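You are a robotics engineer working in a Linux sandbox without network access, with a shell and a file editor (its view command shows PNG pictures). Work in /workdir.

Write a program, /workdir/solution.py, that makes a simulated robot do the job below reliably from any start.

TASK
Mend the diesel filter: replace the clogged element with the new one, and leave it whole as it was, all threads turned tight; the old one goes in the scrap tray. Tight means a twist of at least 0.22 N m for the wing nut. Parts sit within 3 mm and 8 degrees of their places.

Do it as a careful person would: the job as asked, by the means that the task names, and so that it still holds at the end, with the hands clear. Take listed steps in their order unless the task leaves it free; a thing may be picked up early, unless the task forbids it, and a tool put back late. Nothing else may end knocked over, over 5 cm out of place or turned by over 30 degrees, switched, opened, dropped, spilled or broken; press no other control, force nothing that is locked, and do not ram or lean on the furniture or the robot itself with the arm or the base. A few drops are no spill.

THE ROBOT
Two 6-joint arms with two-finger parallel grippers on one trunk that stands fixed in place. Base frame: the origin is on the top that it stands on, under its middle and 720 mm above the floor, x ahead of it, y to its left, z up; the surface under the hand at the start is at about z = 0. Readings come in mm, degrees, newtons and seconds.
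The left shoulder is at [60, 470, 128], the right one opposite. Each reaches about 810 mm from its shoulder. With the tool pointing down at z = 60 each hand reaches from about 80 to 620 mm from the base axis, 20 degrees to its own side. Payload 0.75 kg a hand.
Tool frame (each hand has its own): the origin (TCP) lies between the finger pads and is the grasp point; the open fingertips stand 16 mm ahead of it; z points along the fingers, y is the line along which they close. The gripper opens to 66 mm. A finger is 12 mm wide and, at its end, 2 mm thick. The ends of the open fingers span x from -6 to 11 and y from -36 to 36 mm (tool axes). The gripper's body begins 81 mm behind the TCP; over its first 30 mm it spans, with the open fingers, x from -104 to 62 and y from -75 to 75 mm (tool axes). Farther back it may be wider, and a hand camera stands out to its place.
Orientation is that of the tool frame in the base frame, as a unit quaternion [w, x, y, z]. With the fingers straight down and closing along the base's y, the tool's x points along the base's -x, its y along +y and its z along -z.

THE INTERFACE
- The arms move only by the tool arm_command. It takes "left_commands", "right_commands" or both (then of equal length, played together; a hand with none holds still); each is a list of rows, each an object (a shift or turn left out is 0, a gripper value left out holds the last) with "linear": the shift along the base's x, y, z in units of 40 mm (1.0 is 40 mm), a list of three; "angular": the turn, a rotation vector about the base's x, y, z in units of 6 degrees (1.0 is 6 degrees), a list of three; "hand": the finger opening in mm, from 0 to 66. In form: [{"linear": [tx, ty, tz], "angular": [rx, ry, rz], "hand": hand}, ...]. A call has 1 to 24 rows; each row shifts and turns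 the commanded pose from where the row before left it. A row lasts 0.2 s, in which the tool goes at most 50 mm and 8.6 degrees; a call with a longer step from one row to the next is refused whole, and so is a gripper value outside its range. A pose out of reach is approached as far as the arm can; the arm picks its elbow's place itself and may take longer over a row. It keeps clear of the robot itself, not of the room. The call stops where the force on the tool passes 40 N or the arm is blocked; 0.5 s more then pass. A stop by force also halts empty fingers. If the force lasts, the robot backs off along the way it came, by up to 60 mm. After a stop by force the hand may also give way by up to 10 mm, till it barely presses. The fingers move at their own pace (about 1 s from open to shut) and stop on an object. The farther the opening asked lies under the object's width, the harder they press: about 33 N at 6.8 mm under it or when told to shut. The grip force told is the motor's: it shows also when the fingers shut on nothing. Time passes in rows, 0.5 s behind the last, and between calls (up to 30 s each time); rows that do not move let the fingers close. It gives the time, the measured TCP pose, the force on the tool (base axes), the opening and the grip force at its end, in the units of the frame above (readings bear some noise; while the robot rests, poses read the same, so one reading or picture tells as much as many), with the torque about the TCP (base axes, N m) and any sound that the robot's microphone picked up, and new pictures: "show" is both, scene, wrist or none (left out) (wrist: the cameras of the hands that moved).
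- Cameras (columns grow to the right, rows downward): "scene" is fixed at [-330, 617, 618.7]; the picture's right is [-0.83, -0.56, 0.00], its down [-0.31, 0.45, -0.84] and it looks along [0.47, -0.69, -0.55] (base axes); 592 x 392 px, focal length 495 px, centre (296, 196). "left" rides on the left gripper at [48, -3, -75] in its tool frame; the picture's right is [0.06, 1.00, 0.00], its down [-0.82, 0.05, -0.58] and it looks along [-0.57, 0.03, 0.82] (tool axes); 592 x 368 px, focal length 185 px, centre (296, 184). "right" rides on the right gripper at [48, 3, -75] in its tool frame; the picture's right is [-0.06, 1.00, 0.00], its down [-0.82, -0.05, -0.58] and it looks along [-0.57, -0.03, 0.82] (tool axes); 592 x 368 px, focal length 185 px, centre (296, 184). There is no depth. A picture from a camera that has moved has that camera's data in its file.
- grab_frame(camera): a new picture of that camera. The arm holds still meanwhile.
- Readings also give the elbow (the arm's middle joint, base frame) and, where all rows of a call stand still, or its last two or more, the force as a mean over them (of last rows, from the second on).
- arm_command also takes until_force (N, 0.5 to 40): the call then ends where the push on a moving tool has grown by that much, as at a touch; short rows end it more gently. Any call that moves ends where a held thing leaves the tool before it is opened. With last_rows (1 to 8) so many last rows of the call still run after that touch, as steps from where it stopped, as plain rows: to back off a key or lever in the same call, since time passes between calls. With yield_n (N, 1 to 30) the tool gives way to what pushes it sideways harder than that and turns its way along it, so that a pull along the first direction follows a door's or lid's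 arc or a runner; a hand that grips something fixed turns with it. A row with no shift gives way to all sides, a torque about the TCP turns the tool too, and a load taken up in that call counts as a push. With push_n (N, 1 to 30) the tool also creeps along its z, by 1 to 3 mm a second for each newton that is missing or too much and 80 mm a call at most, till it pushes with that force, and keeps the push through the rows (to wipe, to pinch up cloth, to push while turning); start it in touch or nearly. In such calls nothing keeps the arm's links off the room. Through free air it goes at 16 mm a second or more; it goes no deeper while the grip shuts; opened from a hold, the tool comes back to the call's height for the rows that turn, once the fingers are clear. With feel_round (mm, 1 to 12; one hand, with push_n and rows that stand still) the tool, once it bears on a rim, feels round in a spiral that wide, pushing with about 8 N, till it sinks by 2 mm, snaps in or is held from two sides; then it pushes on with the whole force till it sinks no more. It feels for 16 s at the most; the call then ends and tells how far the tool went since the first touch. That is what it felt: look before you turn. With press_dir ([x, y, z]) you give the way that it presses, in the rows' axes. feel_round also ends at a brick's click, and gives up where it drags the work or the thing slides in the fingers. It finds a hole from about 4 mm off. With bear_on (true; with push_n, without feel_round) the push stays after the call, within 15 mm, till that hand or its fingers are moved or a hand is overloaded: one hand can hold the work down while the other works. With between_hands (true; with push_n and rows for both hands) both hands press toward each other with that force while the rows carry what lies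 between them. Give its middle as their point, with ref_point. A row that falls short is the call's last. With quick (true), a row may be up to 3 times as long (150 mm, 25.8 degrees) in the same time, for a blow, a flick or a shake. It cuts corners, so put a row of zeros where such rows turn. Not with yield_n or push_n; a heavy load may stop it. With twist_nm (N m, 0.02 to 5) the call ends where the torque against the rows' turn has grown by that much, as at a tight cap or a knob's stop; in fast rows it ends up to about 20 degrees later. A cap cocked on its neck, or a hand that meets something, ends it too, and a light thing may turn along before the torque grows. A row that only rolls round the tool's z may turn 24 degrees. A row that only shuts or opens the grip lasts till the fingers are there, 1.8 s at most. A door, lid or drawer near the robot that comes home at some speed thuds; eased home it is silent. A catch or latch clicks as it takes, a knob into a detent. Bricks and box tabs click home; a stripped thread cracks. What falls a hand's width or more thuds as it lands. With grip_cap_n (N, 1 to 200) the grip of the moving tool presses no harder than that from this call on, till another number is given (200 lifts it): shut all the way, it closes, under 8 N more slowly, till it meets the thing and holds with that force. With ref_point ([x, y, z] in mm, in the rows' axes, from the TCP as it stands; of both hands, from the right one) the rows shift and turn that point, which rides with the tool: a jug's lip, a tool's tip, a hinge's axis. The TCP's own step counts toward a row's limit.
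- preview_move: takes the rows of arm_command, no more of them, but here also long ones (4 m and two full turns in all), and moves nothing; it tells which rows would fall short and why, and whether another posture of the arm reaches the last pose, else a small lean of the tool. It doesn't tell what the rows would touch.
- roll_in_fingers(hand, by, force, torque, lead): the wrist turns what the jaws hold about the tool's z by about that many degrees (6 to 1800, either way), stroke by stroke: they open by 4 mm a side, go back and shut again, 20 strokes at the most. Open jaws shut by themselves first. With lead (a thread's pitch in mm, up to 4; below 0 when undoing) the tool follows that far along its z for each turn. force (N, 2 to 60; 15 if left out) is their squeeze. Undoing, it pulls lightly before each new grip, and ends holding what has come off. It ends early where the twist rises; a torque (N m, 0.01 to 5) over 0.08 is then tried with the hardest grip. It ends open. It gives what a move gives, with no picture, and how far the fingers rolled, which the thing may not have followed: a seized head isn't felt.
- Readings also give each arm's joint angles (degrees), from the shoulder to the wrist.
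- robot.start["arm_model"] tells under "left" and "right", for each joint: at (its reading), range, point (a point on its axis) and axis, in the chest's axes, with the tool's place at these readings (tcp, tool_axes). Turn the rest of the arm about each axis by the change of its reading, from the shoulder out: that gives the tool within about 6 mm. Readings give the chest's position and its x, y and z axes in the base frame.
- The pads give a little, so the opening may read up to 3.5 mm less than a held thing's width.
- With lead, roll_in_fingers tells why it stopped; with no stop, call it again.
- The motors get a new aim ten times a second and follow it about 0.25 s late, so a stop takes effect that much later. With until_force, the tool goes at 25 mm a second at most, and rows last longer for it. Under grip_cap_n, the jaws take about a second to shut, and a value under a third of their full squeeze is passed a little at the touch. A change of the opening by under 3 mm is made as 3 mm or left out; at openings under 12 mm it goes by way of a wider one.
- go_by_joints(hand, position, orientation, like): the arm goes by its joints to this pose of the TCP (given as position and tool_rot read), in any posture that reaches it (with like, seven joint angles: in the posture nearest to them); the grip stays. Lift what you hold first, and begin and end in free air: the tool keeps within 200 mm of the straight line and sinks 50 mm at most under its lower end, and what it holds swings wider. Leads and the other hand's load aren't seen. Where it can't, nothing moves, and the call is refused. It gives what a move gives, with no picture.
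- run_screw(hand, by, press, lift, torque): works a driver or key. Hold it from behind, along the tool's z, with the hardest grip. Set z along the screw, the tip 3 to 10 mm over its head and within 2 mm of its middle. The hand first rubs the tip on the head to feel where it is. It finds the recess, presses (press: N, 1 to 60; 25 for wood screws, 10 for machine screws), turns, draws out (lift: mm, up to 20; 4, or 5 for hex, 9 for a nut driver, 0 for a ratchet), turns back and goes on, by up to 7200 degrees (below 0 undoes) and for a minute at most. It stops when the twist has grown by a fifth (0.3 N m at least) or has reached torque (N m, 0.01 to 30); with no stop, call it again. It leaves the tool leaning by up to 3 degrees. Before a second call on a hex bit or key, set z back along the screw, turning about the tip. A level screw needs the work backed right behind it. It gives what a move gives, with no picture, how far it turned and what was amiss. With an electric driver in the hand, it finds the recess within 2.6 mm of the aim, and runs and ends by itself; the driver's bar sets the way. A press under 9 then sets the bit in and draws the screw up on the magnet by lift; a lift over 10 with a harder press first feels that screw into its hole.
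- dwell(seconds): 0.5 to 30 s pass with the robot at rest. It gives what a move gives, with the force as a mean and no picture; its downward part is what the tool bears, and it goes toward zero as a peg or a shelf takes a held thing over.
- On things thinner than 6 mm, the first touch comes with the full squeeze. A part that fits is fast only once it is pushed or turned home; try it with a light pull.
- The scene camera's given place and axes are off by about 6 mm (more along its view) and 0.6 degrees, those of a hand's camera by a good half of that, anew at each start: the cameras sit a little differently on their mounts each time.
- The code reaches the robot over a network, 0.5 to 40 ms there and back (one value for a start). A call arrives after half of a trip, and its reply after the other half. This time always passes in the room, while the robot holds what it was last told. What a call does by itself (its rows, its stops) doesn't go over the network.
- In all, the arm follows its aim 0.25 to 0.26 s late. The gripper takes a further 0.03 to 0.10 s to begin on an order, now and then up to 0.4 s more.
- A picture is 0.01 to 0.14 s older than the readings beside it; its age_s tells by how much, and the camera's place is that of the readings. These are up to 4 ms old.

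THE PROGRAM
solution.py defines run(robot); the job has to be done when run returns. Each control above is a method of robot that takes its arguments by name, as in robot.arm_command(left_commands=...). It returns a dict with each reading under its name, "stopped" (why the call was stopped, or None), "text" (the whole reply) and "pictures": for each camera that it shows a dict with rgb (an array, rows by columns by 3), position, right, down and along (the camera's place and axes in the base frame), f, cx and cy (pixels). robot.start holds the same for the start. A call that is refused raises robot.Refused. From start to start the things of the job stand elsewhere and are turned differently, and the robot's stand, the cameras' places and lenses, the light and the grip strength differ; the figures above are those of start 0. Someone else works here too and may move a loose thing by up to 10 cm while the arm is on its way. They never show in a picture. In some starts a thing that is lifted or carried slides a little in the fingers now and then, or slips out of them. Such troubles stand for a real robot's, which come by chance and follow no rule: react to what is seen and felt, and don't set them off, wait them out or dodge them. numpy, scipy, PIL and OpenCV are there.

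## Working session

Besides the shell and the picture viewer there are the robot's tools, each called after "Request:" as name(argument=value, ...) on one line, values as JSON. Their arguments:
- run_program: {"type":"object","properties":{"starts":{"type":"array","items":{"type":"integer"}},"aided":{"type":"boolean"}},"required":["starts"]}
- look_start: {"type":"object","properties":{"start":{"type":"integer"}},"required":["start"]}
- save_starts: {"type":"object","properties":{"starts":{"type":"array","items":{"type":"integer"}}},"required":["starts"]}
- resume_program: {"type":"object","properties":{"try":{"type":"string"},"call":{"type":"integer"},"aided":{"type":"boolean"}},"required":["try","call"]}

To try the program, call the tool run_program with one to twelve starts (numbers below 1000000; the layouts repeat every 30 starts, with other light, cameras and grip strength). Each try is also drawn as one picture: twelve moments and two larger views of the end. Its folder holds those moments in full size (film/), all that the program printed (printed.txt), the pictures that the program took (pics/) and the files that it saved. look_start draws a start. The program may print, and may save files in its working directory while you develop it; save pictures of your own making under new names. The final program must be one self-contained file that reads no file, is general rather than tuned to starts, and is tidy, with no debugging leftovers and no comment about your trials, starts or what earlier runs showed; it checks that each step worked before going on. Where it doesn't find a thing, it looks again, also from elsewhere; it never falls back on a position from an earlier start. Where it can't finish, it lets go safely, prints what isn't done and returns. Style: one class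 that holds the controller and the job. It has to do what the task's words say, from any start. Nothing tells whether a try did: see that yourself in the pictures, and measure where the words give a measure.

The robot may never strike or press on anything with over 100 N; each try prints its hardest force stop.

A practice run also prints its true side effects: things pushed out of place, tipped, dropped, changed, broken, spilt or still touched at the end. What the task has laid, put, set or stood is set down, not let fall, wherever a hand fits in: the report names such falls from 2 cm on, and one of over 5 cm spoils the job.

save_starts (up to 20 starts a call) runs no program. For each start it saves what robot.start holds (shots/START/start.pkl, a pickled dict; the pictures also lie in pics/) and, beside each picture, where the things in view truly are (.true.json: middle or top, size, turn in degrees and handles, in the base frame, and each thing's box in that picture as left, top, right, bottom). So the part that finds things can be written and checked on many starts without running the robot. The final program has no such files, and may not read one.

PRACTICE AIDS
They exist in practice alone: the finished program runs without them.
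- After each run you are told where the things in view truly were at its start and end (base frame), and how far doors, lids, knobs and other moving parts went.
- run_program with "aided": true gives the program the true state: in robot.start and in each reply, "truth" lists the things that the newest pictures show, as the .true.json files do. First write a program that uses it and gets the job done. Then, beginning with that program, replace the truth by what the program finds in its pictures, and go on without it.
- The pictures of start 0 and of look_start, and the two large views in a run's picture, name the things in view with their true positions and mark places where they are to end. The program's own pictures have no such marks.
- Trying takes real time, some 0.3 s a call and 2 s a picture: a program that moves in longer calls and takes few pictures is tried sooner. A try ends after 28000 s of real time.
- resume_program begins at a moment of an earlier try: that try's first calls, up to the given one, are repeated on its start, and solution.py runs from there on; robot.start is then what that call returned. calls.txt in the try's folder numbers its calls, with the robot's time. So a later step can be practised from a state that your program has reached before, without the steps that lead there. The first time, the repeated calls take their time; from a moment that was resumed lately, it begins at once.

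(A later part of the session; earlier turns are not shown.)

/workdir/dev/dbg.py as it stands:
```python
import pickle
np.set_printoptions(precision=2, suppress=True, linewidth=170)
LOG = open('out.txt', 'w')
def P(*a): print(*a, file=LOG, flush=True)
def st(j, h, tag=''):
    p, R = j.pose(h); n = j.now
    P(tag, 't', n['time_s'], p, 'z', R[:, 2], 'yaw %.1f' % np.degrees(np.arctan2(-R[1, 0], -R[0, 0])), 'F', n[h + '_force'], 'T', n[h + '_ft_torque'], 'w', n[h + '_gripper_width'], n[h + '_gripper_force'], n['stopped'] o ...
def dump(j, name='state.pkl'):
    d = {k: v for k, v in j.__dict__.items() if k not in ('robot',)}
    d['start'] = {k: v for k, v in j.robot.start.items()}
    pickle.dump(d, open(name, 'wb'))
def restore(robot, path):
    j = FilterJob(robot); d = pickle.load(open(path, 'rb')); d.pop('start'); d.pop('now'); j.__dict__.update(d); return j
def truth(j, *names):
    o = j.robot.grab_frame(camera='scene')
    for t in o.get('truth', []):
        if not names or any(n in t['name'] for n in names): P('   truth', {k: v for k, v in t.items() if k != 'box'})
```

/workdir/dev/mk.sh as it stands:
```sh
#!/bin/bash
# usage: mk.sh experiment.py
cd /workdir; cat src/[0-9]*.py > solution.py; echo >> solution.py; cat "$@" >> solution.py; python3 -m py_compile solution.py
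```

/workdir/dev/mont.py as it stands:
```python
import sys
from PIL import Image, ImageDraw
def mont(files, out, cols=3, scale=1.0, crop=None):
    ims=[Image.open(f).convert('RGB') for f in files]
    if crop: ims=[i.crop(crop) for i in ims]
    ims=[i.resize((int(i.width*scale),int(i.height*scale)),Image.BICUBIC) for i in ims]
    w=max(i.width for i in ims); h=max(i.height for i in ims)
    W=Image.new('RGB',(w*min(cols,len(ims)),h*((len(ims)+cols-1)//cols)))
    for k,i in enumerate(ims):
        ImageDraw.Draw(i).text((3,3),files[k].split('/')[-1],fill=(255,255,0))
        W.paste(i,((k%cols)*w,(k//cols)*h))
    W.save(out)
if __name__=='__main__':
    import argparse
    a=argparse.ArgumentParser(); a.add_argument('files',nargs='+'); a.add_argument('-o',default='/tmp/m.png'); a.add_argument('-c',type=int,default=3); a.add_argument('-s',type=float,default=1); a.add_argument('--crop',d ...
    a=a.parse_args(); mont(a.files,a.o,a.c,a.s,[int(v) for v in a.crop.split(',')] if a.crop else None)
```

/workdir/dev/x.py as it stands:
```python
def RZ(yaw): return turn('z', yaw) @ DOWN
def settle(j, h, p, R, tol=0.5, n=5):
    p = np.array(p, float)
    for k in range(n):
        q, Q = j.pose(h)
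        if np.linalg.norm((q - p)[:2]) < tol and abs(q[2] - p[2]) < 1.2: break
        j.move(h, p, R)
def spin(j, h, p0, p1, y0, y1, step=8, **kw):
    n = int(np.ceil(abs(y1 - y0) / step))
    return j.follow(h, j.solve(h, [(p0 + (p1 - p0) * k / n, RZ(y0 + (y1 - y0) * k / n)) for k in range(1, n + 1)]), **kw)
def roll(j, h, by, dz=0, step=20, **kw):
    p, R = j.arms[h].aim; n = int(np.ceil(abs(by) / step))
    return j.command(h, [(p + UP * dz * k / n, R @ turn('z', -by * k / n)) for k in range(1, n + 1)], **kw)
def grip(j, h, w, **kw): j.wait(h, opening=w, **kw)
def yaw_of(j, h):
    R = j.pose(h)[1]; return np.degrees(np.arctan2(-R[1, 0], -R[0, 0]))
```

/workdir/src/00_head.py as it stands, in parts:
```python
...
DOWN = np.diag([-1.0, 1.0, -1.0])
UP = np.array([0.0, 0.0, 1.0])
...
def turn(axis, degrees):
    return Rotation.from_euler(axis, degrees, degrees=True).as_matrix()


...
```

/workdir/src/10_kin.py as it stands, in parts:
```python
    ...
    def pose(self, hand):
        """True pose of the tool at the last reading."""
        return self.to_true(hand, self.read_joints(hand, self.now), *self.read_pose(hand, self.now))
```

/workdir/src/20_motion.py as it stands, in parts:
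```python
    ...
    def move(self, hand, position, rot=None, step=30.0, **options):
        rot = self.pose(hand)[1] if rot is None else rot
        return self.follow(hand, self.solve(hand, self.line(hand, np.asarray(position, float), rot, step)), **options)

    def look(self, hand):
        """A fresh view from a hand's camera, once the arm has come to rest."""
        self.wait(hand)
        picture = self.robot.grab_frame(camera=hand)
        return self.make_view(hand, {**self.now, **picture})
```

View /tmp/m.png

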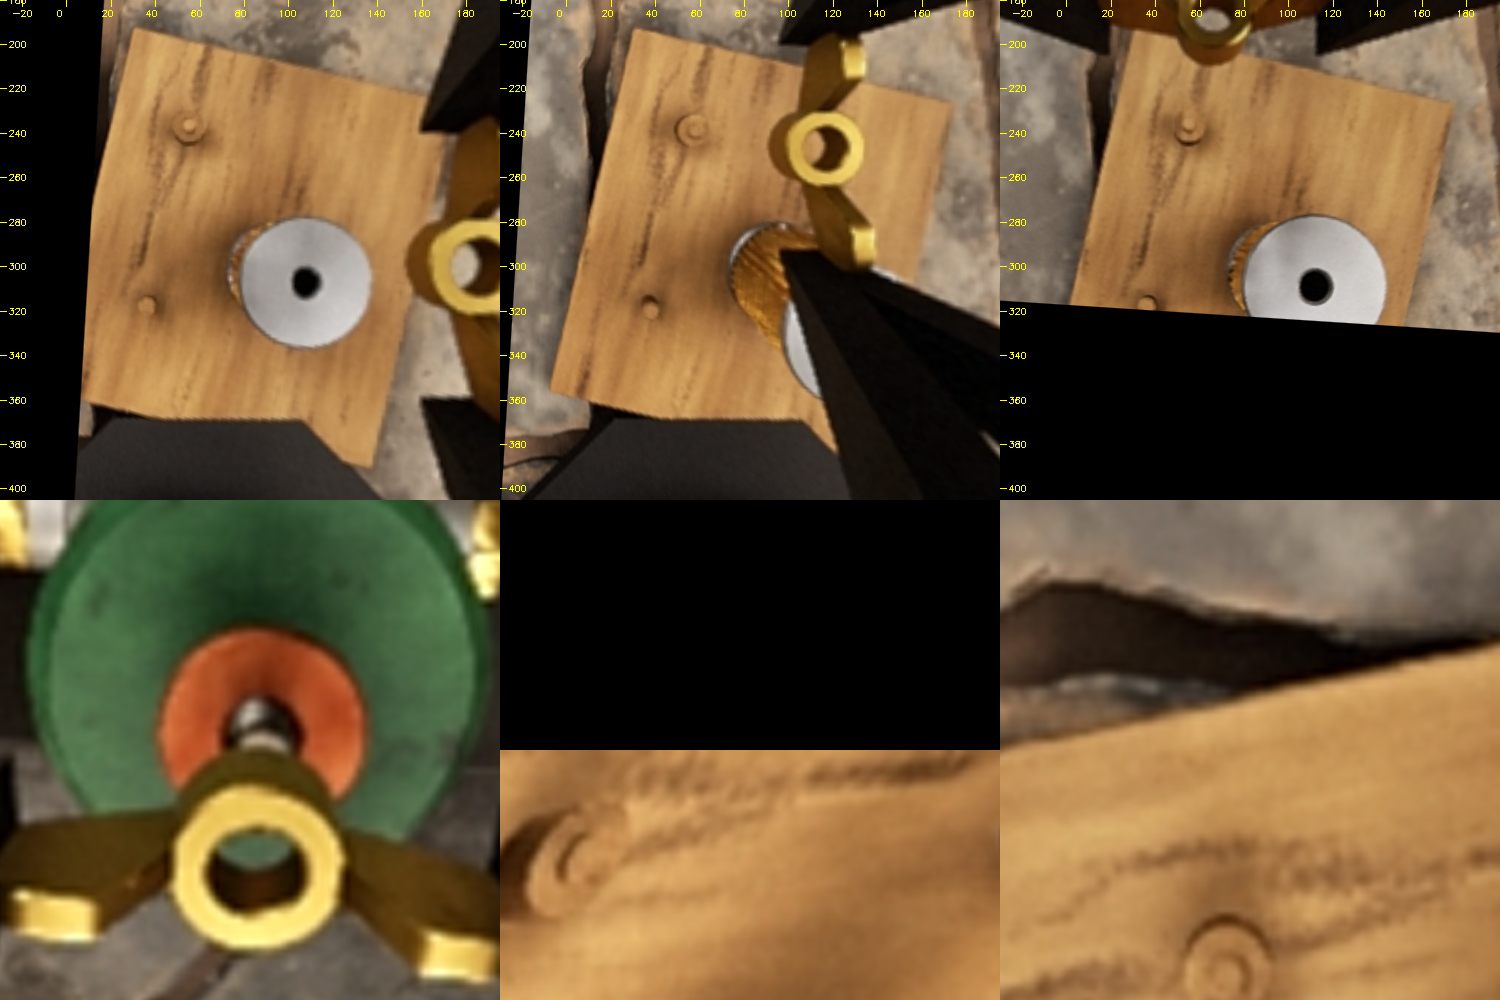

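```bash
cd /workdir && cat >> dev/x.py <<'EOF'
def lower(j, h, p, R, z0, z1, dz=1.5):
    j.move(h, np.r_[p, z0], R); settle(j, h, np.r_[p, z0], R); st(j, h, 'over')
    z = z0
    while z > z1:
        z -= dz; j.move(h, np.r_[p, z], R, step=0.75, rest=2); st(j, h, '  to %.1f' % z); P('        ', j.now.get(h + '_mean force'))
        if j.pose(h)[0][2] - z > 1.4: break
EOF
cat > dev/e7.py <<'EOF'
def run(robot):
    j = restore(robot, '/workdir/runs/020_start0/state.pkl'); h = 'left'; c = j.c + [0.6, 0.7]
    p = np.array([136, 250.]); R = RZ(-45)
    j.move(h, np.r_[p, 100], R); j.move(h, np.r_[p, 45], R)
    lower(j, h, p, R, 37, 25)
    grip(j, h, 58); j.move(h, np.r_[p, 70], R, step=10); j.vn = j.look(h); truth(j, 'nut')
    j.move(h, np.r_[p, 185], R); R = RZ(0)
    j.move(h, np.r_[c, 185], R, opening=40); j.vw0 = j.look(h)
    j.move(h, np.r_[c, 160], R, step=10); j.vw1 = j.look(h)
    j.move(h, np.r_[c, 147], R, step=3); settle(j, h, np.r_[c, 147], R); st(j, h, 'at washer')
    grip(j, h, 0); st(j, h, 'shut'); j.vw2 = j.look(h)
    j.move(h, j.pose(h)[0] + 14 * UP, R, step=2); st(j, h, 'up'); j.vw3 = j.look(h); truth(j, 'washer', 'cover')
    j.move(h, np.r_[c, 185], R); j.vw4 = j.look(h)
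    p = np.array([215, 190.]); j.move(h, np.r_[p, 185], R); j.move(h, np.r_[p, 35], R)
    lower(j, h, p, R, 22, 10)
    grip(j, h, 40); j.move(h, np.r_[p, 50], R, step=10); j.vw5 = j.look(h); truth(j, 'washer')
    j.move(h, np.r_[p, 185], R); j.move(h, np.r_[c, 185], R, opening=66); j.vc0 = j.look(h)
    dump(j)
EOF
dev/mk.sh dev/dbg.py dev/x.py dev/e7.py
```

```text
(no output)
```

Request:
resume_program(try="020_start0", call=151, aided=true)

```text
start 0: the program ran to its end; ended at 232 s after 52 calls; force stops 0; side effects: none; picture: runs/021_start0/film.png
truly, at the start (base frame, mm): filter head middle [153.0, 61.0, 72.0], turned -85.0 degrees; new element middle [90.0, 302.0, 39.0], turned -43.0 degrees; filter cover middle [153.0, 61.0, 87.0], turned -85.0 degrees; copper washer middle [153.0, 61.0, 135.0], turned -85.0 degrees; wing nut middle [153.0, 61.0, 147.0], turned -85.0 degrees; leaflet middle [401.0, 20.0, 133.0], turned -95.0 degrees; scrap tray middle [108.0, -226.0, 18.0], turned -114.0 degrees; filter board middle [79.0, 291.0, 11.0], turned -77.0 degrees; thick short bolt middle [452.0, 469.0, 11.0], turned 67.0 degrees; thin short bolt middle [478.0, 505.0, 9.0], turned 105.0 degrees
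truly, at the end (base frame, mm): filter head middle [153.0, 62.0, 72.0], turned -85.0 degrees; new element middle [90.0, 301.0, 39.0], turned -43.0 degrees; filter cover middle [153.0, 62.0, 87.0], turned -85.0 degrees; copper washer middle [210.0, 189.0, 2.0], turned -84.0 degrees; wing nut middle [131.0, 250.0, 20.0], turned -139.0 degrees; scrap top [108.0, -226.0, 4.0], turned -114.0 degrees; leaflet middle [401.0, 20.0, 133.0], turned -95.0 degrees; filter board middle [80.0, 290.0, 11.0], turned -77.0 degrees; scrap tray middle [108.0, -226.0, 18.0], turned -114.0 degrees
```

```bash
cd /workdir && cat runs/021_start0/out.txt | cut -c1-200; python3 dev/mont.py $(ls runs/021_start0/pics/*left.png | tail -8) -c 4 -s 2 --crop 200,40,400,240; tail -1 runs/021_start0/calls.txt
```

```text
over t 185.9 [135.99 249.73  37.28] z [-0. -0. -1.] yaw -45.3 F [-0.1, -0.5, -1.5] T [-0.15, -0.01, 0.03] w 42.9 32.8  
  to 35.5 t 187.4 [136.09 249.41  35.28] z [-0.  0. -1.] yaw -45.3 F [0.0, -0.3, 1.6] T [-0.01, -0.01, 0.04] w 42.9 33.4  
         [-0.2, -0.24, 1.78]
  to 34.0 t 188.8 [136.21 249.21  33.99] z [-0.  0. -1.] yaw -45.3 F [0.1, -1.1, 2.7] T [0.12, 0.05, -0.01] w 42.9 33.1  
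         [-0.45, -0.31, 2.27]
  to 32.5 t 190.3 [136.01 250.21  31.98] z [-0.  0. -1.] yaw -45.3 F [0.0, -0.7, 2.9] T [0.16, 0.02, 0.0] w 42.9 33.3  
         [0.18, -0.92, 2.17]
  to 31.0 t 191.6 [136.03 250.42  31.19] z [-0.  0. -1.] yaw -45.3 F [-0.3, 0.2, 9.4] T [0.19, 0.03, 0.0] w 42.9 33.0  
         [-0.49, 0.2, 7.38]
  to 29.5 t 193.1 [136.04 250.02  30.9 ] z [ 0. -0. -1.] yaw -45.3 F [-1.7, 3.2, 14.3] T [0.15, 0.04, -0.01] w 42.9 32.6  
         [-0.99, 3.39, 14.11]
  to 28.0 t 194.9 [136.34 249.51  29.51] z [ 0. -0. -1.] yaw -45.3 F [0.1, 3.4, 14.8] T [0.15, 0.06, -0.01] w 42.2 31.6  
         [-0.28, 3.51, 14.04]
   truth {'name': 'wing nut', 'centre': [131.0, 250.0, 20.0], 'size': [45.0, 16.0, 21.0], 'yaw': -139.0, 'tilt': 0, 'foot_top_z': [9.0, 30.0]}
at washer t 206.6 [158.14  61.96 146.72] z [ 0.  0. -1.] yaw 0.1 F [-0.5, 1.5, 0.7] T [-0.03, 0.06, 0.01] w 40.3 0.1  
shut t 207.7 [158.43  62.07 146.62] z [ 0.  0. -1.] yaw 0.1 F [-0.9, -0.1, 2.6] T [-0.08, 0.0, 0.02] w 22.8 32.6  
up t 210.3 [159.22  62.21 158.4 ] z [-0.  0. -1.] yaw 0.2 F [0.0, -1.9, -3.7] T [-0.16, -0.12, 0.01] w 22.8 32.6  
   truth {'name': 'filter cover', 'centre': [153.0, 62.0, 87.0], 'size': [58.0, 58.0, 94.0], 'yaw': -85.0, 'tilt': 0, 'foot_top_z': [40.0, 134.0]}
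   truth {'name': 'copper washer', 'centre': [154.0, 62.0, 148.0], 'size': [24.0, 24.0, 3.0], 'yaw': -85.0, 'tilt': 0, 'foot_top_z': [146.0, 149.0]}
over t 217.0 [215.   189.71  20.87] z [-0.01  0.   -1.  ] yaw -0.2 F [-2.7, 4.1, -0.3] T [-0.12, -0.11, -0.01] w 22.8 32.5  
  to 20.5 t 218.1 [215.11 189.84  20.39] z [-0. -0. -1.] yaw -0.2 F [2.6, -4.3, -0.8] T [0.13, 0.15, 0.05] w 22.8 32.6  
         [1.99, -3.7, -0.87]
  to 19.0 t 219.4 [215.01 190.33  18.79] z [-0.   -0.01 -1.  ] yaw -0.2 F [0.9, -0.7, 2.0] T [0.15, 0.07, 0.03] w 22.8 32.9  
         [0.5, -0.64, 2.38]
  to 17.5 t 220.7 [215.31 189.72  17.3 ] z [-0. -0. -1.] yaw -0.2 F [-2.8, 3.6, 1.7] T [0.05, 0.11, 0.06] w 22.8 33.3  
         [-1.87, 3.02, 0.58]
  to 16.0 t 222.1 [215.41 189.61  17.  ] z [-0. -0. -1.] yaw -0.2 F [-0.3, 0.1, 11.5] T [0.32, 0.09, 0.1] w 22.8 33.1  
         [-0.27, 0.22, 10.22]
  to 14.5 t 223.8 [215.42 189.62  17.01] z [-0. -0. -1.] yaw -0.2 F [-1.8, 1.2, 18.3] T [0.43, 0.14, 0.05] w 22.8 33.2  
         [-0.94, 2.24, 17.56]
   truth {'name': 'copper washer', 'centre': [210.0, 189.0, 2.0], 'size': [24.0, 24.0, 3.0], 'yaw': -84.0, 'tilt': 0, 'foot_top_z': [0.0, 3.0]}
203 232.2 s grab_frame
```

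View /tmp/m.png

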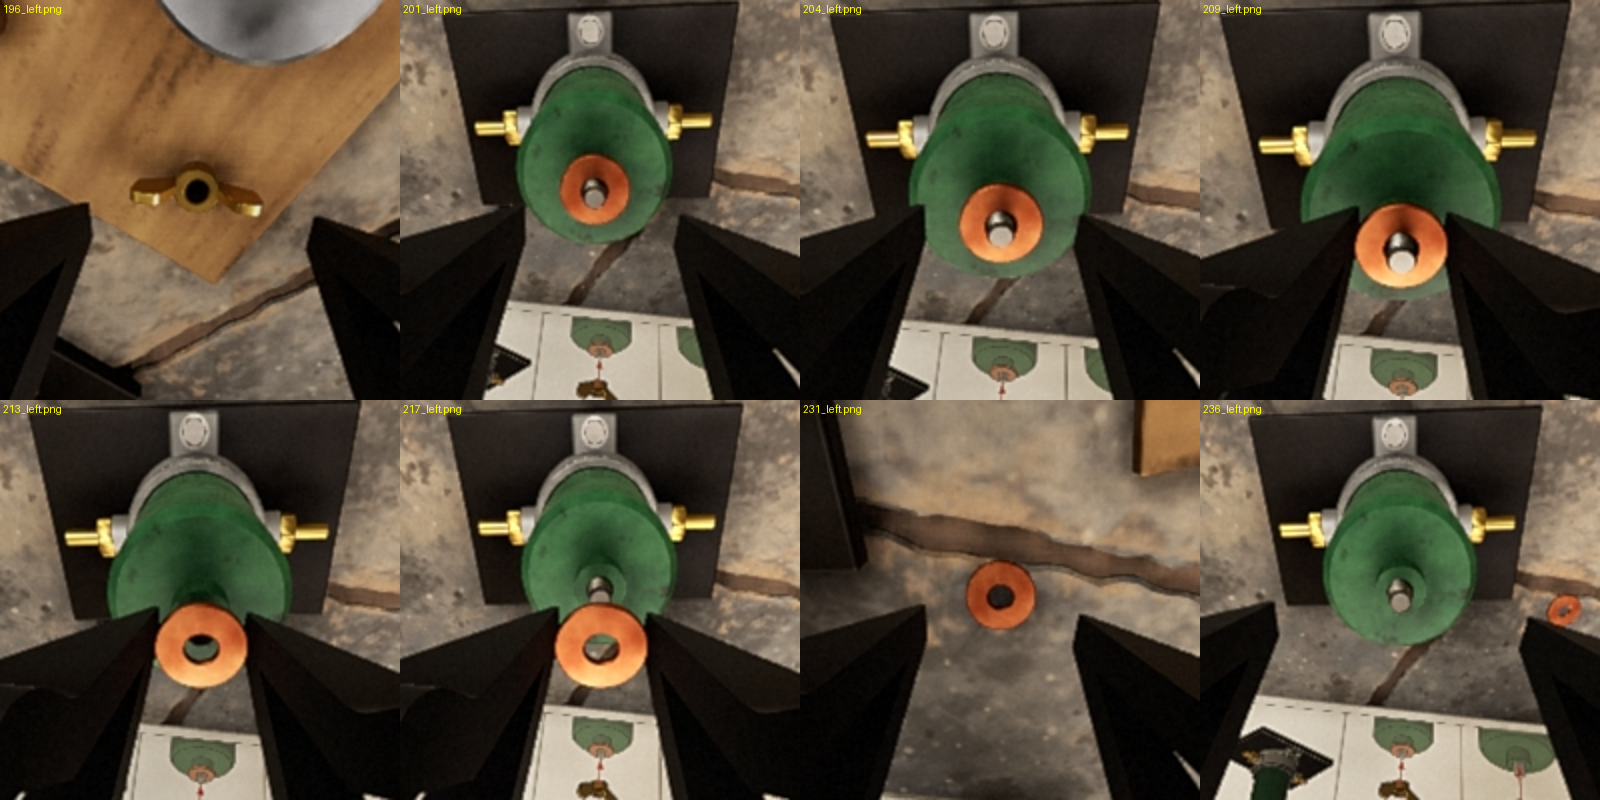

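```bash
cd /workdir && cat > dev/e7.py <<'EOF'
def run(robot):
    j = restore(robot, '/workdir/runs/021_start0/state.pkl'); h = 'left'; c = j.c + [0.6, 0.7]
    R = turn('z', -77) @ turn('y', -12) @ DOWN; P(R); j.vs = []
    def L(): j.vs.append(j.look(h))
    j.move(h, np.r_[c, 175], R); L()
    j.move(h, np.r_[c, 145], R, step=10); settle(j, h, np.r_[c, 145], R); L()
    j.move(h, np.r_[c, 110], R, step=4); settle(j, h, np.r_[c, 110], R); st(j, h, 'at cover'); L()
    grip(j, h, 0); st(j, h, 'shut')
    p = j.pose(h)[0]
    for dz in (10, 30, 60, 90, 115):
        j.move(h, p + dz * UP, R, step=4); st(j, h, 'up')
    L(); truth(j, 'cover', 'spring', 'element', 'head')
    p = np.array([230, 300.]); j.move(h, np.r_[p, 225], R, step=15); L()
    j.move(h, np.r_[p, 85], R, step=15)
    lower(j, h, p, R, 75, 60)
    grip(j, h, 66); j.move(h, np.r_[p, 140], R, step=10); L(); truth(j, 'cover')
    j.move(h, np.r_[p, 185], R); j.move(h, np.r_[c, 185], R); L()
    j.move(h, np.r_[c, 165], turn('z', -77) @ turn('y', -25) @ DOWN); L()
    j.move(h, np.r_[c + [-10, 40], 140], turn('z', -77) @ turn('y', -25) @ DOWN); L()
    truth(j)
    dump(j)
EOF
dev/mk.sh dev/dbg.py dev/x.py dev/e7.py
```

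```text
(no output)
```

Request:
resume_program(try="021_start0", call=203, aided=true)

```text
start 0: the program ran to its end; ended at 282 s after 48 calls; force stops 0; side effects: none; picture: runs/022_start0/film.png
truly, at the start (base frame, mm): filter head middle [153.0, 61.0, 72.0], turned -85.0 degrees; new element middle [90.0, 302.0, 39.0], turned -43.0 degrees; filter cover middle [153.0, 61.0, 87.0], turned -85.0 degrees; copper washer middle [153.0, 61.0, 135.0], turned -85.0 degrees; wing nut middle [153.0, 61.0, 147.0], turned -85.0 degrees; leaflet middle [401.0, 20.0, 133.0], turned -95.0 degrees; scrap tray middle [108.0, -226.0, 18.0], turned -114.0 degrees; filter board middle [79.0, 291.0, 11.0], turned -77.0 degrees; thick short bolt middle [452.0, 469.0, 11.0], turned 67.0 degrees; thin short bolt middle [478.0, 505.0, 9.0], turned 105.0 degrees
truly, at the end (base frame, mm): filter head middle [153.0, 62.0, 72.0], turned -85.0 degrees; new element middle [90.0, 301.0, 39.0], turned -43.0 degrees; filter spring middle [153.0, 62.0, 110.0], turned -85.0 degrees; filter cover middle [226.0, 300.0, 47.0], turned -86.0 degrees; copper washer middle [210.0, 189.0, 2.0], turned -84.0 degrees; wing nut middle [131.0, 250.0, 20.0], turned -139.0 degrees; clogged element middle [153.0, 62.0, 70.0], turned -85.0 degrees; scrap top [108.0, -226.0, 4.0], turned -114.0 degrees; filter board middle [80.0, 290.0, 11.0], turned -77.0 degrees; leaflet middle [401.0, 20.0, 133.0], turned -95.0 degrees; scrap tray middle [108.0, -226.0, 18.0], turned -114.0 degrees
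```

```bash
cd /workdir && cat runs/022_start0/out.txt | cut -c1-200; python3 dev/mont.py $(ls runs/022_start0/pics/*left.png | tail -9) -c 3 -s 1.7 --crop 150,10,450,280; tail -1 runs/022_start0/calls.txt
```

```text
[[-0.22  0.97  0.05]
 [ 0.95  0.22 -0.2 ]
 [-0.21  0.   -0.98]]
at cover t 241.7 [158.4   61.68 109.75] z [ 0.04 -0.2  -0.98] yaw -77.1 F [-0.1, 4.1, -0.4] T [-0.15, -0.02, -0.04] w 65.7 0.0  
shut t 243.9 [158.42  61.59 109.85] z [ 0.05 -0.2  -0.98] yaw -77.1 F [-0.9, 1.0, -0.1] T [-0.02, -0.05, -0.01] w 56.8 32.7  
up t 245.0 [157.85  62.5  118.5 ] z [ 0.05 -0.19 -0.98] yaw -77.0 F [1.5, -0.7, -4.6] T [-0.12, 0.02, 0.04] w 56.8 33.1  
up t 246.7 [157.77  62.36 139.09] z [ 0.05 -0.19 -0.98] yaw -77.1 F [0.3, -2.6, -2.8] T [-0.04, -0.06, 0.02] w 56.8 32.7  
up t 248.8 [158.59  61.8  167.75] z [ 0.04 -0.19 -0.98] yaw -77.2 F [0.0, -0.9, -5.4] T [-0.14, -0.04, -0.01] w 56.8 32.6  
up t 251.2 [158.01  62.02 197.23] z [ 0.04 -0.19 -0.98] yaw -77.2 F [0.5, -2.3, -4.0] T [-0.09, -0.01, 0.0] w 56.8 33.2  
up t 253.1 [157.96  61.42 223.25] z [ 0.04 -0.2  -0.98] yaw -77.2 F [0.0, -0.6, -4.9] T [-0.14, -0.03, 0.0] w 56.8 32.6  
   truth {'name': 'filter head', 'centre': [153.0, 62.0, 72.0], 'size': [160.0, 110.0, 143.0], 'yaw': -85.0, 'tilt': 0, 'foot_top_z': [0.0, 143.0]}
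   truth {'name': 'new element', 'centre': [90.0, 301.0, 39.0], 'size': [46.0, 44.0, 60.0], 'yaw': -43.0, 'tilt': 0, 'foot_top_z': [9.0, 69.0]}
   truth {'name': 'filter spring', 'centre': [153.0, 62.0, 110.0], 'size': [17.0, 16.0, 19.0], 'yaw': -85.0, 'tilt': 0, 'foot_top_z': [100.0, 119.0]}
   truth {'name': 'filter cover', 'centre': [153.0, 62.0, 201.0], 'size': [58.0, 58.0, 94.0], 'yaw': -86.0, 'tilt': 1, 'foot_top_z': [154.0, 249.0]}
   truth {'name': 'clogged element', 'centre': [153.0, 62.0, 70.0], 'size': [46.0, 44.0, 60.0], 'yaw': -85.0, 'tilt': 0, 'foot_top_z': [40.0, 100.0]}
over t 263.3 [230.04 300.46  73.95] z [ 0.05 -0.2  -0.98] yaw -77.3 F [2.5, -2.4, -2.7] T [-0.04, -0.13, 0.0] w 56.8 32.6  
  to 73.5 t 264.4 [229.54 300.57  73.14] z [ 0.05 -0.2  -0.98] yaw -77.0 F [0.0, -0.9, -0.3] T [0.02, -0.03, -0.01] w 56.8 32.9  
         [0.95, -1.2, -0.62]
  to 72.0 t 265.7 [229.75 300.69  71.95] z [ 0.05 -0.2  -0.98] yaw -77.0 F [-0.3, -0.5, 1.1] T [0.16, 0.11, -0.06] w 56.8 32.3  
         [0.34, 0.02, 1.12]
  to 70.5 t 267.2 [229.67 300.47  70.45] z [ 0.05 -0.2  -0.98] yaw -77.0 F [0.7, -0.3, 1.4] T [0.11, 0.1, -0.06] w 56.8 32.9  
         [0.26, -0.38, 1.65]
  to 69.0 t 268.8 [229.88 300.19  70.07] z [ 0.05 -0.2  -0.98] yaw -77.0 F [-1.0, 2.3, 8.9] T [0.09, 0.17, -0.04] w 56.8 32.8  
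         [-1.36, 2.33, 8.05]
  to 67.5 t 270.5 [230.58 300.03  69.97] z [ 0.05 -0.2  -0.98] yaw -77.0 F [-2.4, 2.6, 12.3] T [0.17, 0.08, -0.01] w 56.8 32.7  
         [-1.99, 2.52, 12.29]
   truth {'name': 'filter cover', 'centre': [226.0, 300.0, 47.0], 'size': [58.0, 58.0, 94.0], 'yaw': -86.0, 'tilt': 0, 'foot_top_z': [0.0, 94.0]}
   truth {'name': 'filter head', 'centre': [153.0, 62.0, 72.0], 'size': [160.0, 110.0, 143.0], 'yaw': -85.0, 'tilt': 0, 'foot_top_z': [0.0, 143.0]}
   truth {'name': 'new element', 'centre': [90.0, 301.0, 39.0], 'size': [46.0, 44.0, 60.0], 'yaw': -43.0, 'tilt': 0, 'foot_top_z': [9.0, 69.0]}
   truth {'name': 'filter spring', 'centre': [153.0, 62.0, 110.0], 'size': [17.0, 16.0, 19.0], 'yaw': -85.0, 'tilt': 0, 'foot_top_z': [100.0, 119.0]}
   truth {'name': 'filter cover', 'centre': [226.0, 300.0, 47.0], 'size': [58.0, 58.0, 94.0], 'yaw': -86.0, 'tilt': 0, 'foot_top_z': [0.0, 94.0]}
   truth {'name': 'copper washer', 'centre': [210.0, 189.0, 2.0], 'size': [24.0, 24.0, 3.0], 'yaw': -84.0, 'tilt': 0, 'foot_top_z': [0.0, 3.0]}
   truth {'name': 'wing nut', 'centre': [131.0, 250.0, 20.0], 'size': [45.0, 16.0, 21.0], 'yaw': -139.0, 'tilt': 0, 'foot_top_z': [9.0, 30.0]}
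   truth {'name': 'clogged element', 'centre': [153.0, 62.0, 70.0], 'size': [46.0, 44.0, 60.0], 'yaw': -85.0, 'tilt': 0, 'foot_top_z': [40.0, 100.0]}
   truth {'name': 'scrap', 'top': [108.0, -226.0, 4.0], 'size': [144.0, 114.0], 'yaw': -114.0}
   truth {'name': 'filter board', 'centre': [80.0, 290.0, 11.0], 'size': [170.0, 150.0, 22.0], 'yaw': -77.0, 'tilt': 0, 'foot_top_z': [0.0, 22.0]}
   truth {'name': 'leaflet', 'centre': [401.0, 20.0, 133.0], 'size': [420.0, 193.0, 265.0], 'yaw': -95.0, 'tilt': 0, 'foot_top_z': [0.0, 265.0]}
   truth {'name': 'scrap tray', 'centre': [108.0, -226.0, 18.0], 'size': [150.0, 120.0, 35.0], 'yaw': -114.0, 'tilt': 0, 'foot_top_z': [0.0, 35.0]}
251 282.2 s grab_frame
```

View /tmp/m.png

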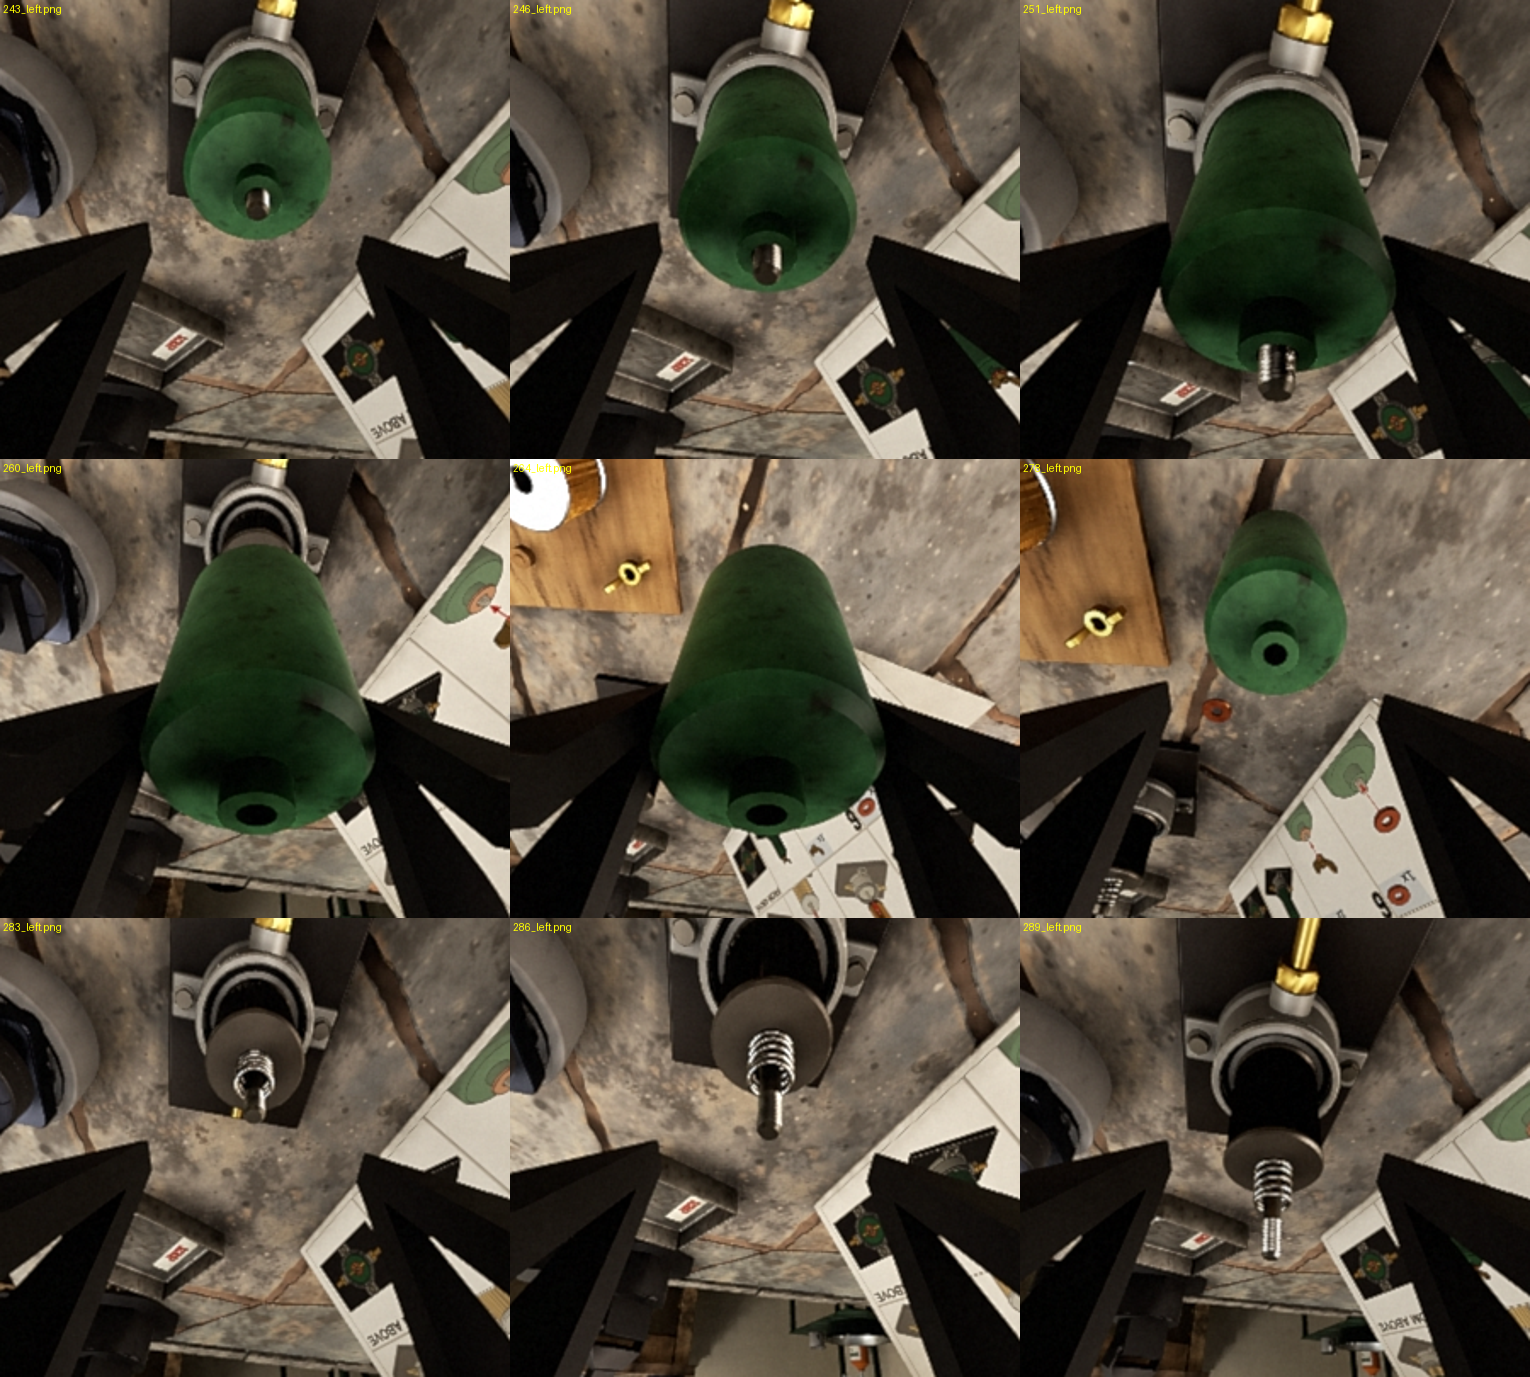

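```bash
cd /workdir && cat >> dev/x.py <<'EOF'
def TILT(yaw, tilt): return turn('z', yaw) @ turn('y', -tilt) @ DOWN
def insert(j, h, p, R, z0, z1, dz=1.5):
    j.move(h, np.r_[p, z0], R, step=5); settle(j, h, np.r_[p, z0], R, tol=0.4); st(j, h, 'over')
    z = z0
    while z > z1:
        z -= dz; j.move(h, np.r_[p, z], R, step=0.75, rest=2); P('  to %.1f' % z, j.pose(h)[0] - np.r_[p, z], j.now.get(h + '_mean force'))
        if j.pose(h)[0][2] - z > 2: return False
    return True
EOF
cat > dev/e7.py <<'EOF'
def run(robot):
    j = restore(robot, '/workdir/runs/022_start0/state.pkl'); h = 'left'; c = j.c + [0.6, 0.5]
    R = TILT(-77, 12); j.vs = []
    def L(): j.vs.append(j.look(h))
    j.move(h, np.r_[c + [-10, 40], 170], R, opening=34); j.move(h, np.r_[c, 170], R); j.move(h, np.r_[c, 119], R, step=5); settle(j, h, np.r_[c, 119], R)
    grip(j, h, 0); st(j, h, 'shut spring'); L()
    p = j.pose(h)[0]; j.move(h, p + 55 * UP, R, step=4); st(j, h, 'up'); L(); truth(j, 'spring')
    p = np.array([250, 130.]); j.move(h, np.r_[p, 175], R); j.move(h, np.r_[p, 35], R)
    lower(j, h, p, R, 24, 10)
    grip(j, h, 34); j.move(h, np.r_[p, 60], R, step=10); L(); truth(j, 'spring')
    j.move(h, np.r_[p, 200], R); j.move(h, [200, 300, 250], R)
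    h = 'right'; R = TILT(79, 22)
    j.move(h, np.r_[c + [-10, -60], 200], R); j.move(h, np.r_[c, 180], R); L()
    j.move(h, np.r_[c, 125], R, step=8); settle(j, h, np.r_[c, 125], R); L()
    j.move(h, np.r_[c, 92], R, step=5); settle(j, h, np.r_[c, 92], R); grip(j, h, 0); st(j, h, 'shut old')
    p = j.pose(h)[0]
    for dz in (10, 30, 60, 90, 112):
        j.move(h, p + dz * UP, R, step=4); st(j, h, 'up')
    L(); truth(j, 'clogged', 'head')
    p = np.array([113, -226.]); j.move(h, np.r_[p, 205], R); L(); j.move(h, np.r_[p, 70], R, step=15)
    lower(j, h, p, R, 61, 45)
    grip(j, h, 60); j.move(h, np.r_[p, 140], R, step=10); L(); truth(j, 'clogged', 'tray')
    j.move(h, [200, -300, 250], R)
    h = 'left'; R = TILT(-77, 0); p = np.array([95.5, 301.5])
    j.move(h, np.r_[c, 190], R, opening=66); L(); j.move(h, np.r_[c, 170], TILT(-77, 20)); L(); j.move(h, np.r_[c, 190], R)
    j.move(h, np.r_[p, 190], R); j.move(h, np.r_[p, 100], R); L()
    j.move(h, np.r_[p, 60], R, step=5); settle(j, h, np.r_[p, 60], R); grip(j, h, 0); st(j, h, 'shut new')
    p = j.pose(h)[0]
    for dz in (5, 10, 20, 40, 145):
        j.move(h, p + dz * UP, R, step=4); st(j, h, 'up')
    L(); truth(j, 'new')
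    j.move(h, np.r_[c, 205], R); L()
    dump(j)
EOF
dev/mk.sh dev/dbg.py dev/x.py dev/e7.py
```

```text
(no output)
```

Request:
resume_program(try="022_start0", call=251, aided=true)

```text
start 0: the program ran to its end; ended at 393 s after 103 calls; force stops 0; side effects: df new is still touched; picture: runs/023_start0/film.png
truly, at the start (base frame, mm): filter head middle [153.0, 61.0, 72.0], turned -85.0 degrees; new element middle [90.0, 302.0, 39.0], turned -43.0 degrees; filter cover middle [153.0, 61.0, 87.0], turned -85.0 degrees; copper washer middle [153.0, 61.0, 135.0], turned -85.0 degrees; wing nut middle [153.0, 61.0, 147.0], turned -85.0 degrees; leaflet middle [401.0, 20.0, 133.0], turned -95.0 degrees; scrap tray middle [108.0, -226.0, 18.0], turned -114.0 degrees; filter board middle [79.0, 291.0, 11.0], turned -77.0 degrees; thick short bolt middle [452.0, 469.0, 11.0], turned 67.0 degrees; thin short bolt middle [478.0, 505.0, 9.0], turned 105.0 degrees
truly, at the end (base frame, mm): filter head middle [153.0, 62.0, 72.0], turned -85.0 degrees; new element middle [153.0, 63.0, 183.0], turned -43.0 degrees; filter spring middle [245.0, 130.0, 10.0], turned -84.0 degrees; filter cover middle [227.0, 299.0, 47.0], turned -89.0 degrees; copper washer middle [210.0, 189.0, 2.0], turned -84.0 degrees; wing nut middle [131.0, 250.0, 20.0], turned -139.0 degrees; clogged element middle [105.0, -223.0, 34.0], turned -86.0 degrees; scrap top [108.0, -226.0, 4.0], turned -114.0 degrees; scrap tray middle [108.0, -226.0, 18.0], turned -114.0 degrees; leaflet middle [401.0, 20.0, 133.0], turned -95.0 degrees; filter board middle [80.0, 290.0, 11.0], turned -77.0 degrees; pebble middle [561.0, -297.0, 4.0], turned -13.0 degrees
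truly, parts that move: ball stud turns from 0 (shut) to 22 (open) degrees: -0 at the start, -0 to -0 on the way, -0 at the end
```

```bash
cd /workdir && cat runs/023_start0/out.txt | cut -c1-170; python3 dev/mont.py $(ls runs/023_start0/pics/*{left,right}.png | sort | tail -13) -c 5 -s 1.25 --crop 170,0,420,270; tail -1 runs/023_start0/calls.txt
```

```text
shut spring t 291.7 [159.26  60.53 120.35] z [ 0.05 -0.2  -0.98] yaw -77.3 F [-0.3, -0.2, 0.0] T [0.15, 0.09, 0.01] w 15.8 33.4  
up t 295.8 [158.87  61.15 175.5 ] z [ 0.05 -0.21 -0.98] yaw -77.2 F [-0.3, -0.8, -3.6] T [-0.14, -0.05, 0.0] w 15.8 33.2  
   truth {'name': 'filter spring', 'centre': [154.0, 62.0, 165.0], 'size': [17.0, 16.0, 19.0], 'yaw': -85.0, 'tilt': 0, 'foot_top_z': [156.0, 175.0]}
over t 303.6 [249.36 128.92  24.4 ] z [ 0.04 -0.2  -0.98] yaw -77.2 F [-0.2, -0.6, -2.9] T [-0.07, -0.17, -0.04] w 15.8 32.3  
  to 22.5 t 305.3 [250.26 130.11  22.8 ] z [ 0.04 -0.2  -0.98] yaw -77.1 F [1.4, -1.0, 2.6] T [0.12, 0.11, 0.01] w 15.8 33.0  
         [0.43, -0.62, 2.43]
  to 21.0 t 306.8 [250.29 130.13  20.91] z [ 0.05 -0.2  -0.98] yaw -77.0 F [0.3, -1.1, 5.3] T [0.14, 0.04, 0.01] w 15.8 32.7  
         [0.43, -0.67, 4.43]
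  to 19.5 t 308.2 [250.59 129.73  20.92] z [ 0.05 -0.21 -0.98] yaw -77.0 F [-0.7, 2.0, 8.4] T [0.2, 0.07, -0.03] w 15.8 33.2  
         [-0.96, 1.8, 7.21]
   truth {'name': 'filter spring', 'centre': [245.0, 130.0, 10.0], 'size': [17.0, 16.0, 19.0], 'yaw': -84.0, 'tilt': 0, 'foot_top_z': [0.0, 19.0]}
shut old t 330.1 [158.29  61.11  91.8 ] z [ 0.07  0.37 -0.93] yaw 79.1 F [1.0, 6.2, -0.5] T [0.08, -0.02, -0.01] w 43.2 33.1  
up t 331.2 [158.62  59.99 100.49] z [ 0.07  0.37 -0.93] yaw 78.7 F [0.2, 0.6, -4.6] T [0.18, 0.0, 0.05] w 43.2 33.6  
up t 332.9 [158.55  60.27 120.21] z [ 0.07  0.37 -0.93] yaw 79.1 F [0.6, 0.4, -4.6] T [0.15, -0.07, 0.01] w 43.2 32.9  
up t 335.0 [158.04  60.47 150.34] z [ 0.07  0.37 -0.93] yaw 79.2 F [0.3, 1.7, -3.8] T [0.19, -0.11, 0.0] w 43.2 33.1  
up t 337.2 [157.81  60.42 180.13] z [ 0.07  0.36 -0.93] yaw 79.0 F [0.0, 1.5, -3.9] T [0.17, -0.07, 0.05] w 43.2 32.9  
up t 338.9 [157.54  60.26 203.22] z [ 0.07  0.36 -0.93] yaw 78.9 F [0.6, 1.3, -4.0] T [0.16, -0.02, -0.01] w 43.2 32.9  
   truth {'name': 'filter head', 'centre': [153.0, 62.0, 72.0], 'size': [160.0, 110.0, 143.0], 'yaw': -85.0, 'tilt': 0, 'foot_top_z': [0.0, 143.0]}
   truth {'name': 'clogged element', 'centre': [152.0, 60.0, 182.0], 'size': [46.0, 44.0, 60.0], 'yaw': -86.0, 'tilt': 0, 'foot_top_z': [152.0, 213.0]}
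over t 349.5 [ 113.02 -226.55   60.93] z [ 0.07  0.36 -0.93] yaw 78.9 F [0.2, -2.4, -0.6] T [-0.14, 0.04, -0.01] w 43.2 32.8  
  to 59.5 t 351.0 [ 113.35 -226.74   59.66] z [ 0.07  0.37 -0.93] yaw 78.9 F [1.3, 0.3, 1.6] T [-0.18, 0.08, -0.05] w 43.2 32.9  
         [0.81, 0.35, 1.81]
  to 58.0 t 352.5 [ 113.16 -226.15   58.46] z [ 0.07  0.37 -0.93] yaw 78.9 F [0.2, -0.2, 2.0] T [-0.17, 0.09, 0.01] w 43.2 32.8  
         [0.68, 0.27, 2.1]
  to 56.5 t 354.1 [ 112.69 -225.49   56.13] z [ 0.07  0.37 -0.93] yaw 79.4 F [1.1, 0.1, 2.0] T [-0.19, 0.07, -0.04] w 43.2 32.7  
         [0.52, -0.01, 1.83]
  to 55.0 t 355.4 [ 113.48 -225.31   55.68] z [ 0.08  0.37 -0.92] yaw 78.8 F [0.3, -0.3, 5.0] T [-0.27, 0.08, -0.03] w 43.2 33.3  
         [0.43, 0.43, 4.28]
  to 53.5 t 357.1 [ 113.78 -224.54   55.62] z [ 0.08  0.38 -0.92] yaw 78.7 F [0.5, -1.3, 8.8] T [-0.31, 0.0, -0.04] w 43.2 32.8  
         [0.53, -1.35, 7.83]
   truth {'name': 'clogged element', 'centre': [105.0, -223.0, 34.0], 'size': [46.0, 44.0, 60.0], 'yaw': -86.0, 'tilt': 0, 'foot_top_z': [4.0, 64.0]}
   truth {'name': 'scrap tray', 'centre': [108.0, -226.0, 18.0], 'size': [150.0, 120.0, 35.0], 'yaw': -114.0, 'tilt': 0, 'foot_top_z': [0.0, 35.0]}
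shut new t 378.0 [ 96.17 301.57  59.9 ] z [ 0. -0. -1.] yaw -77.4 F [-0.9, -1.8, 2.2] T [0.03, -0.09, -0.02] w 40.9 33.2  
up t 378.9 [ 95.85 301.47  64.38] z [-0.  0. -1.] yaw -77.5 F [-0.5, -0.1, -3.6] T [-0.14, -0.01, -0.02] w 40.9 33.0  
up t 379.8 [ 96.85 301.31  69.79] z [-0. -0. -1.] yaw -77.3 F [0.2, -1.1, -3.4] T [-0.14, -0.01, 0.05] w 40.9 33.1  
up t 380.9 [ 96.6  301.93  79.66] z [-0. -0. -1.] yaw -77.0 F [0.7, -0.3, -3.4] T [-0.18, -0.02, 0.0] w 40.9 32.8  
up t 382.6 [ 96.42 301.6   99.62] z [ 0. -0. -1.] yaw -77.1 F [0.8, 0.5, -3.3] T [-0.14, 0.05, 0.02] w 40.9 32.7  
up t 389.1 [ 95.68 302.57 204.1 ] z [ 0.  0. -1.] yaw -77.3 F [0.1, -0.3, -3.8] T [-0.15, 0.04, 0.0] w 40.9 33.0  
   truth {'name': 'new element', 'centre': [92.0, 303.0, 184.0], 'size': [46.0, 44.0, 60.0], 'yaw': -43.0, 'tilt': 0, 'foot_top_z': [154.0, 214.0]}
354 392.9 s grab_frame
```

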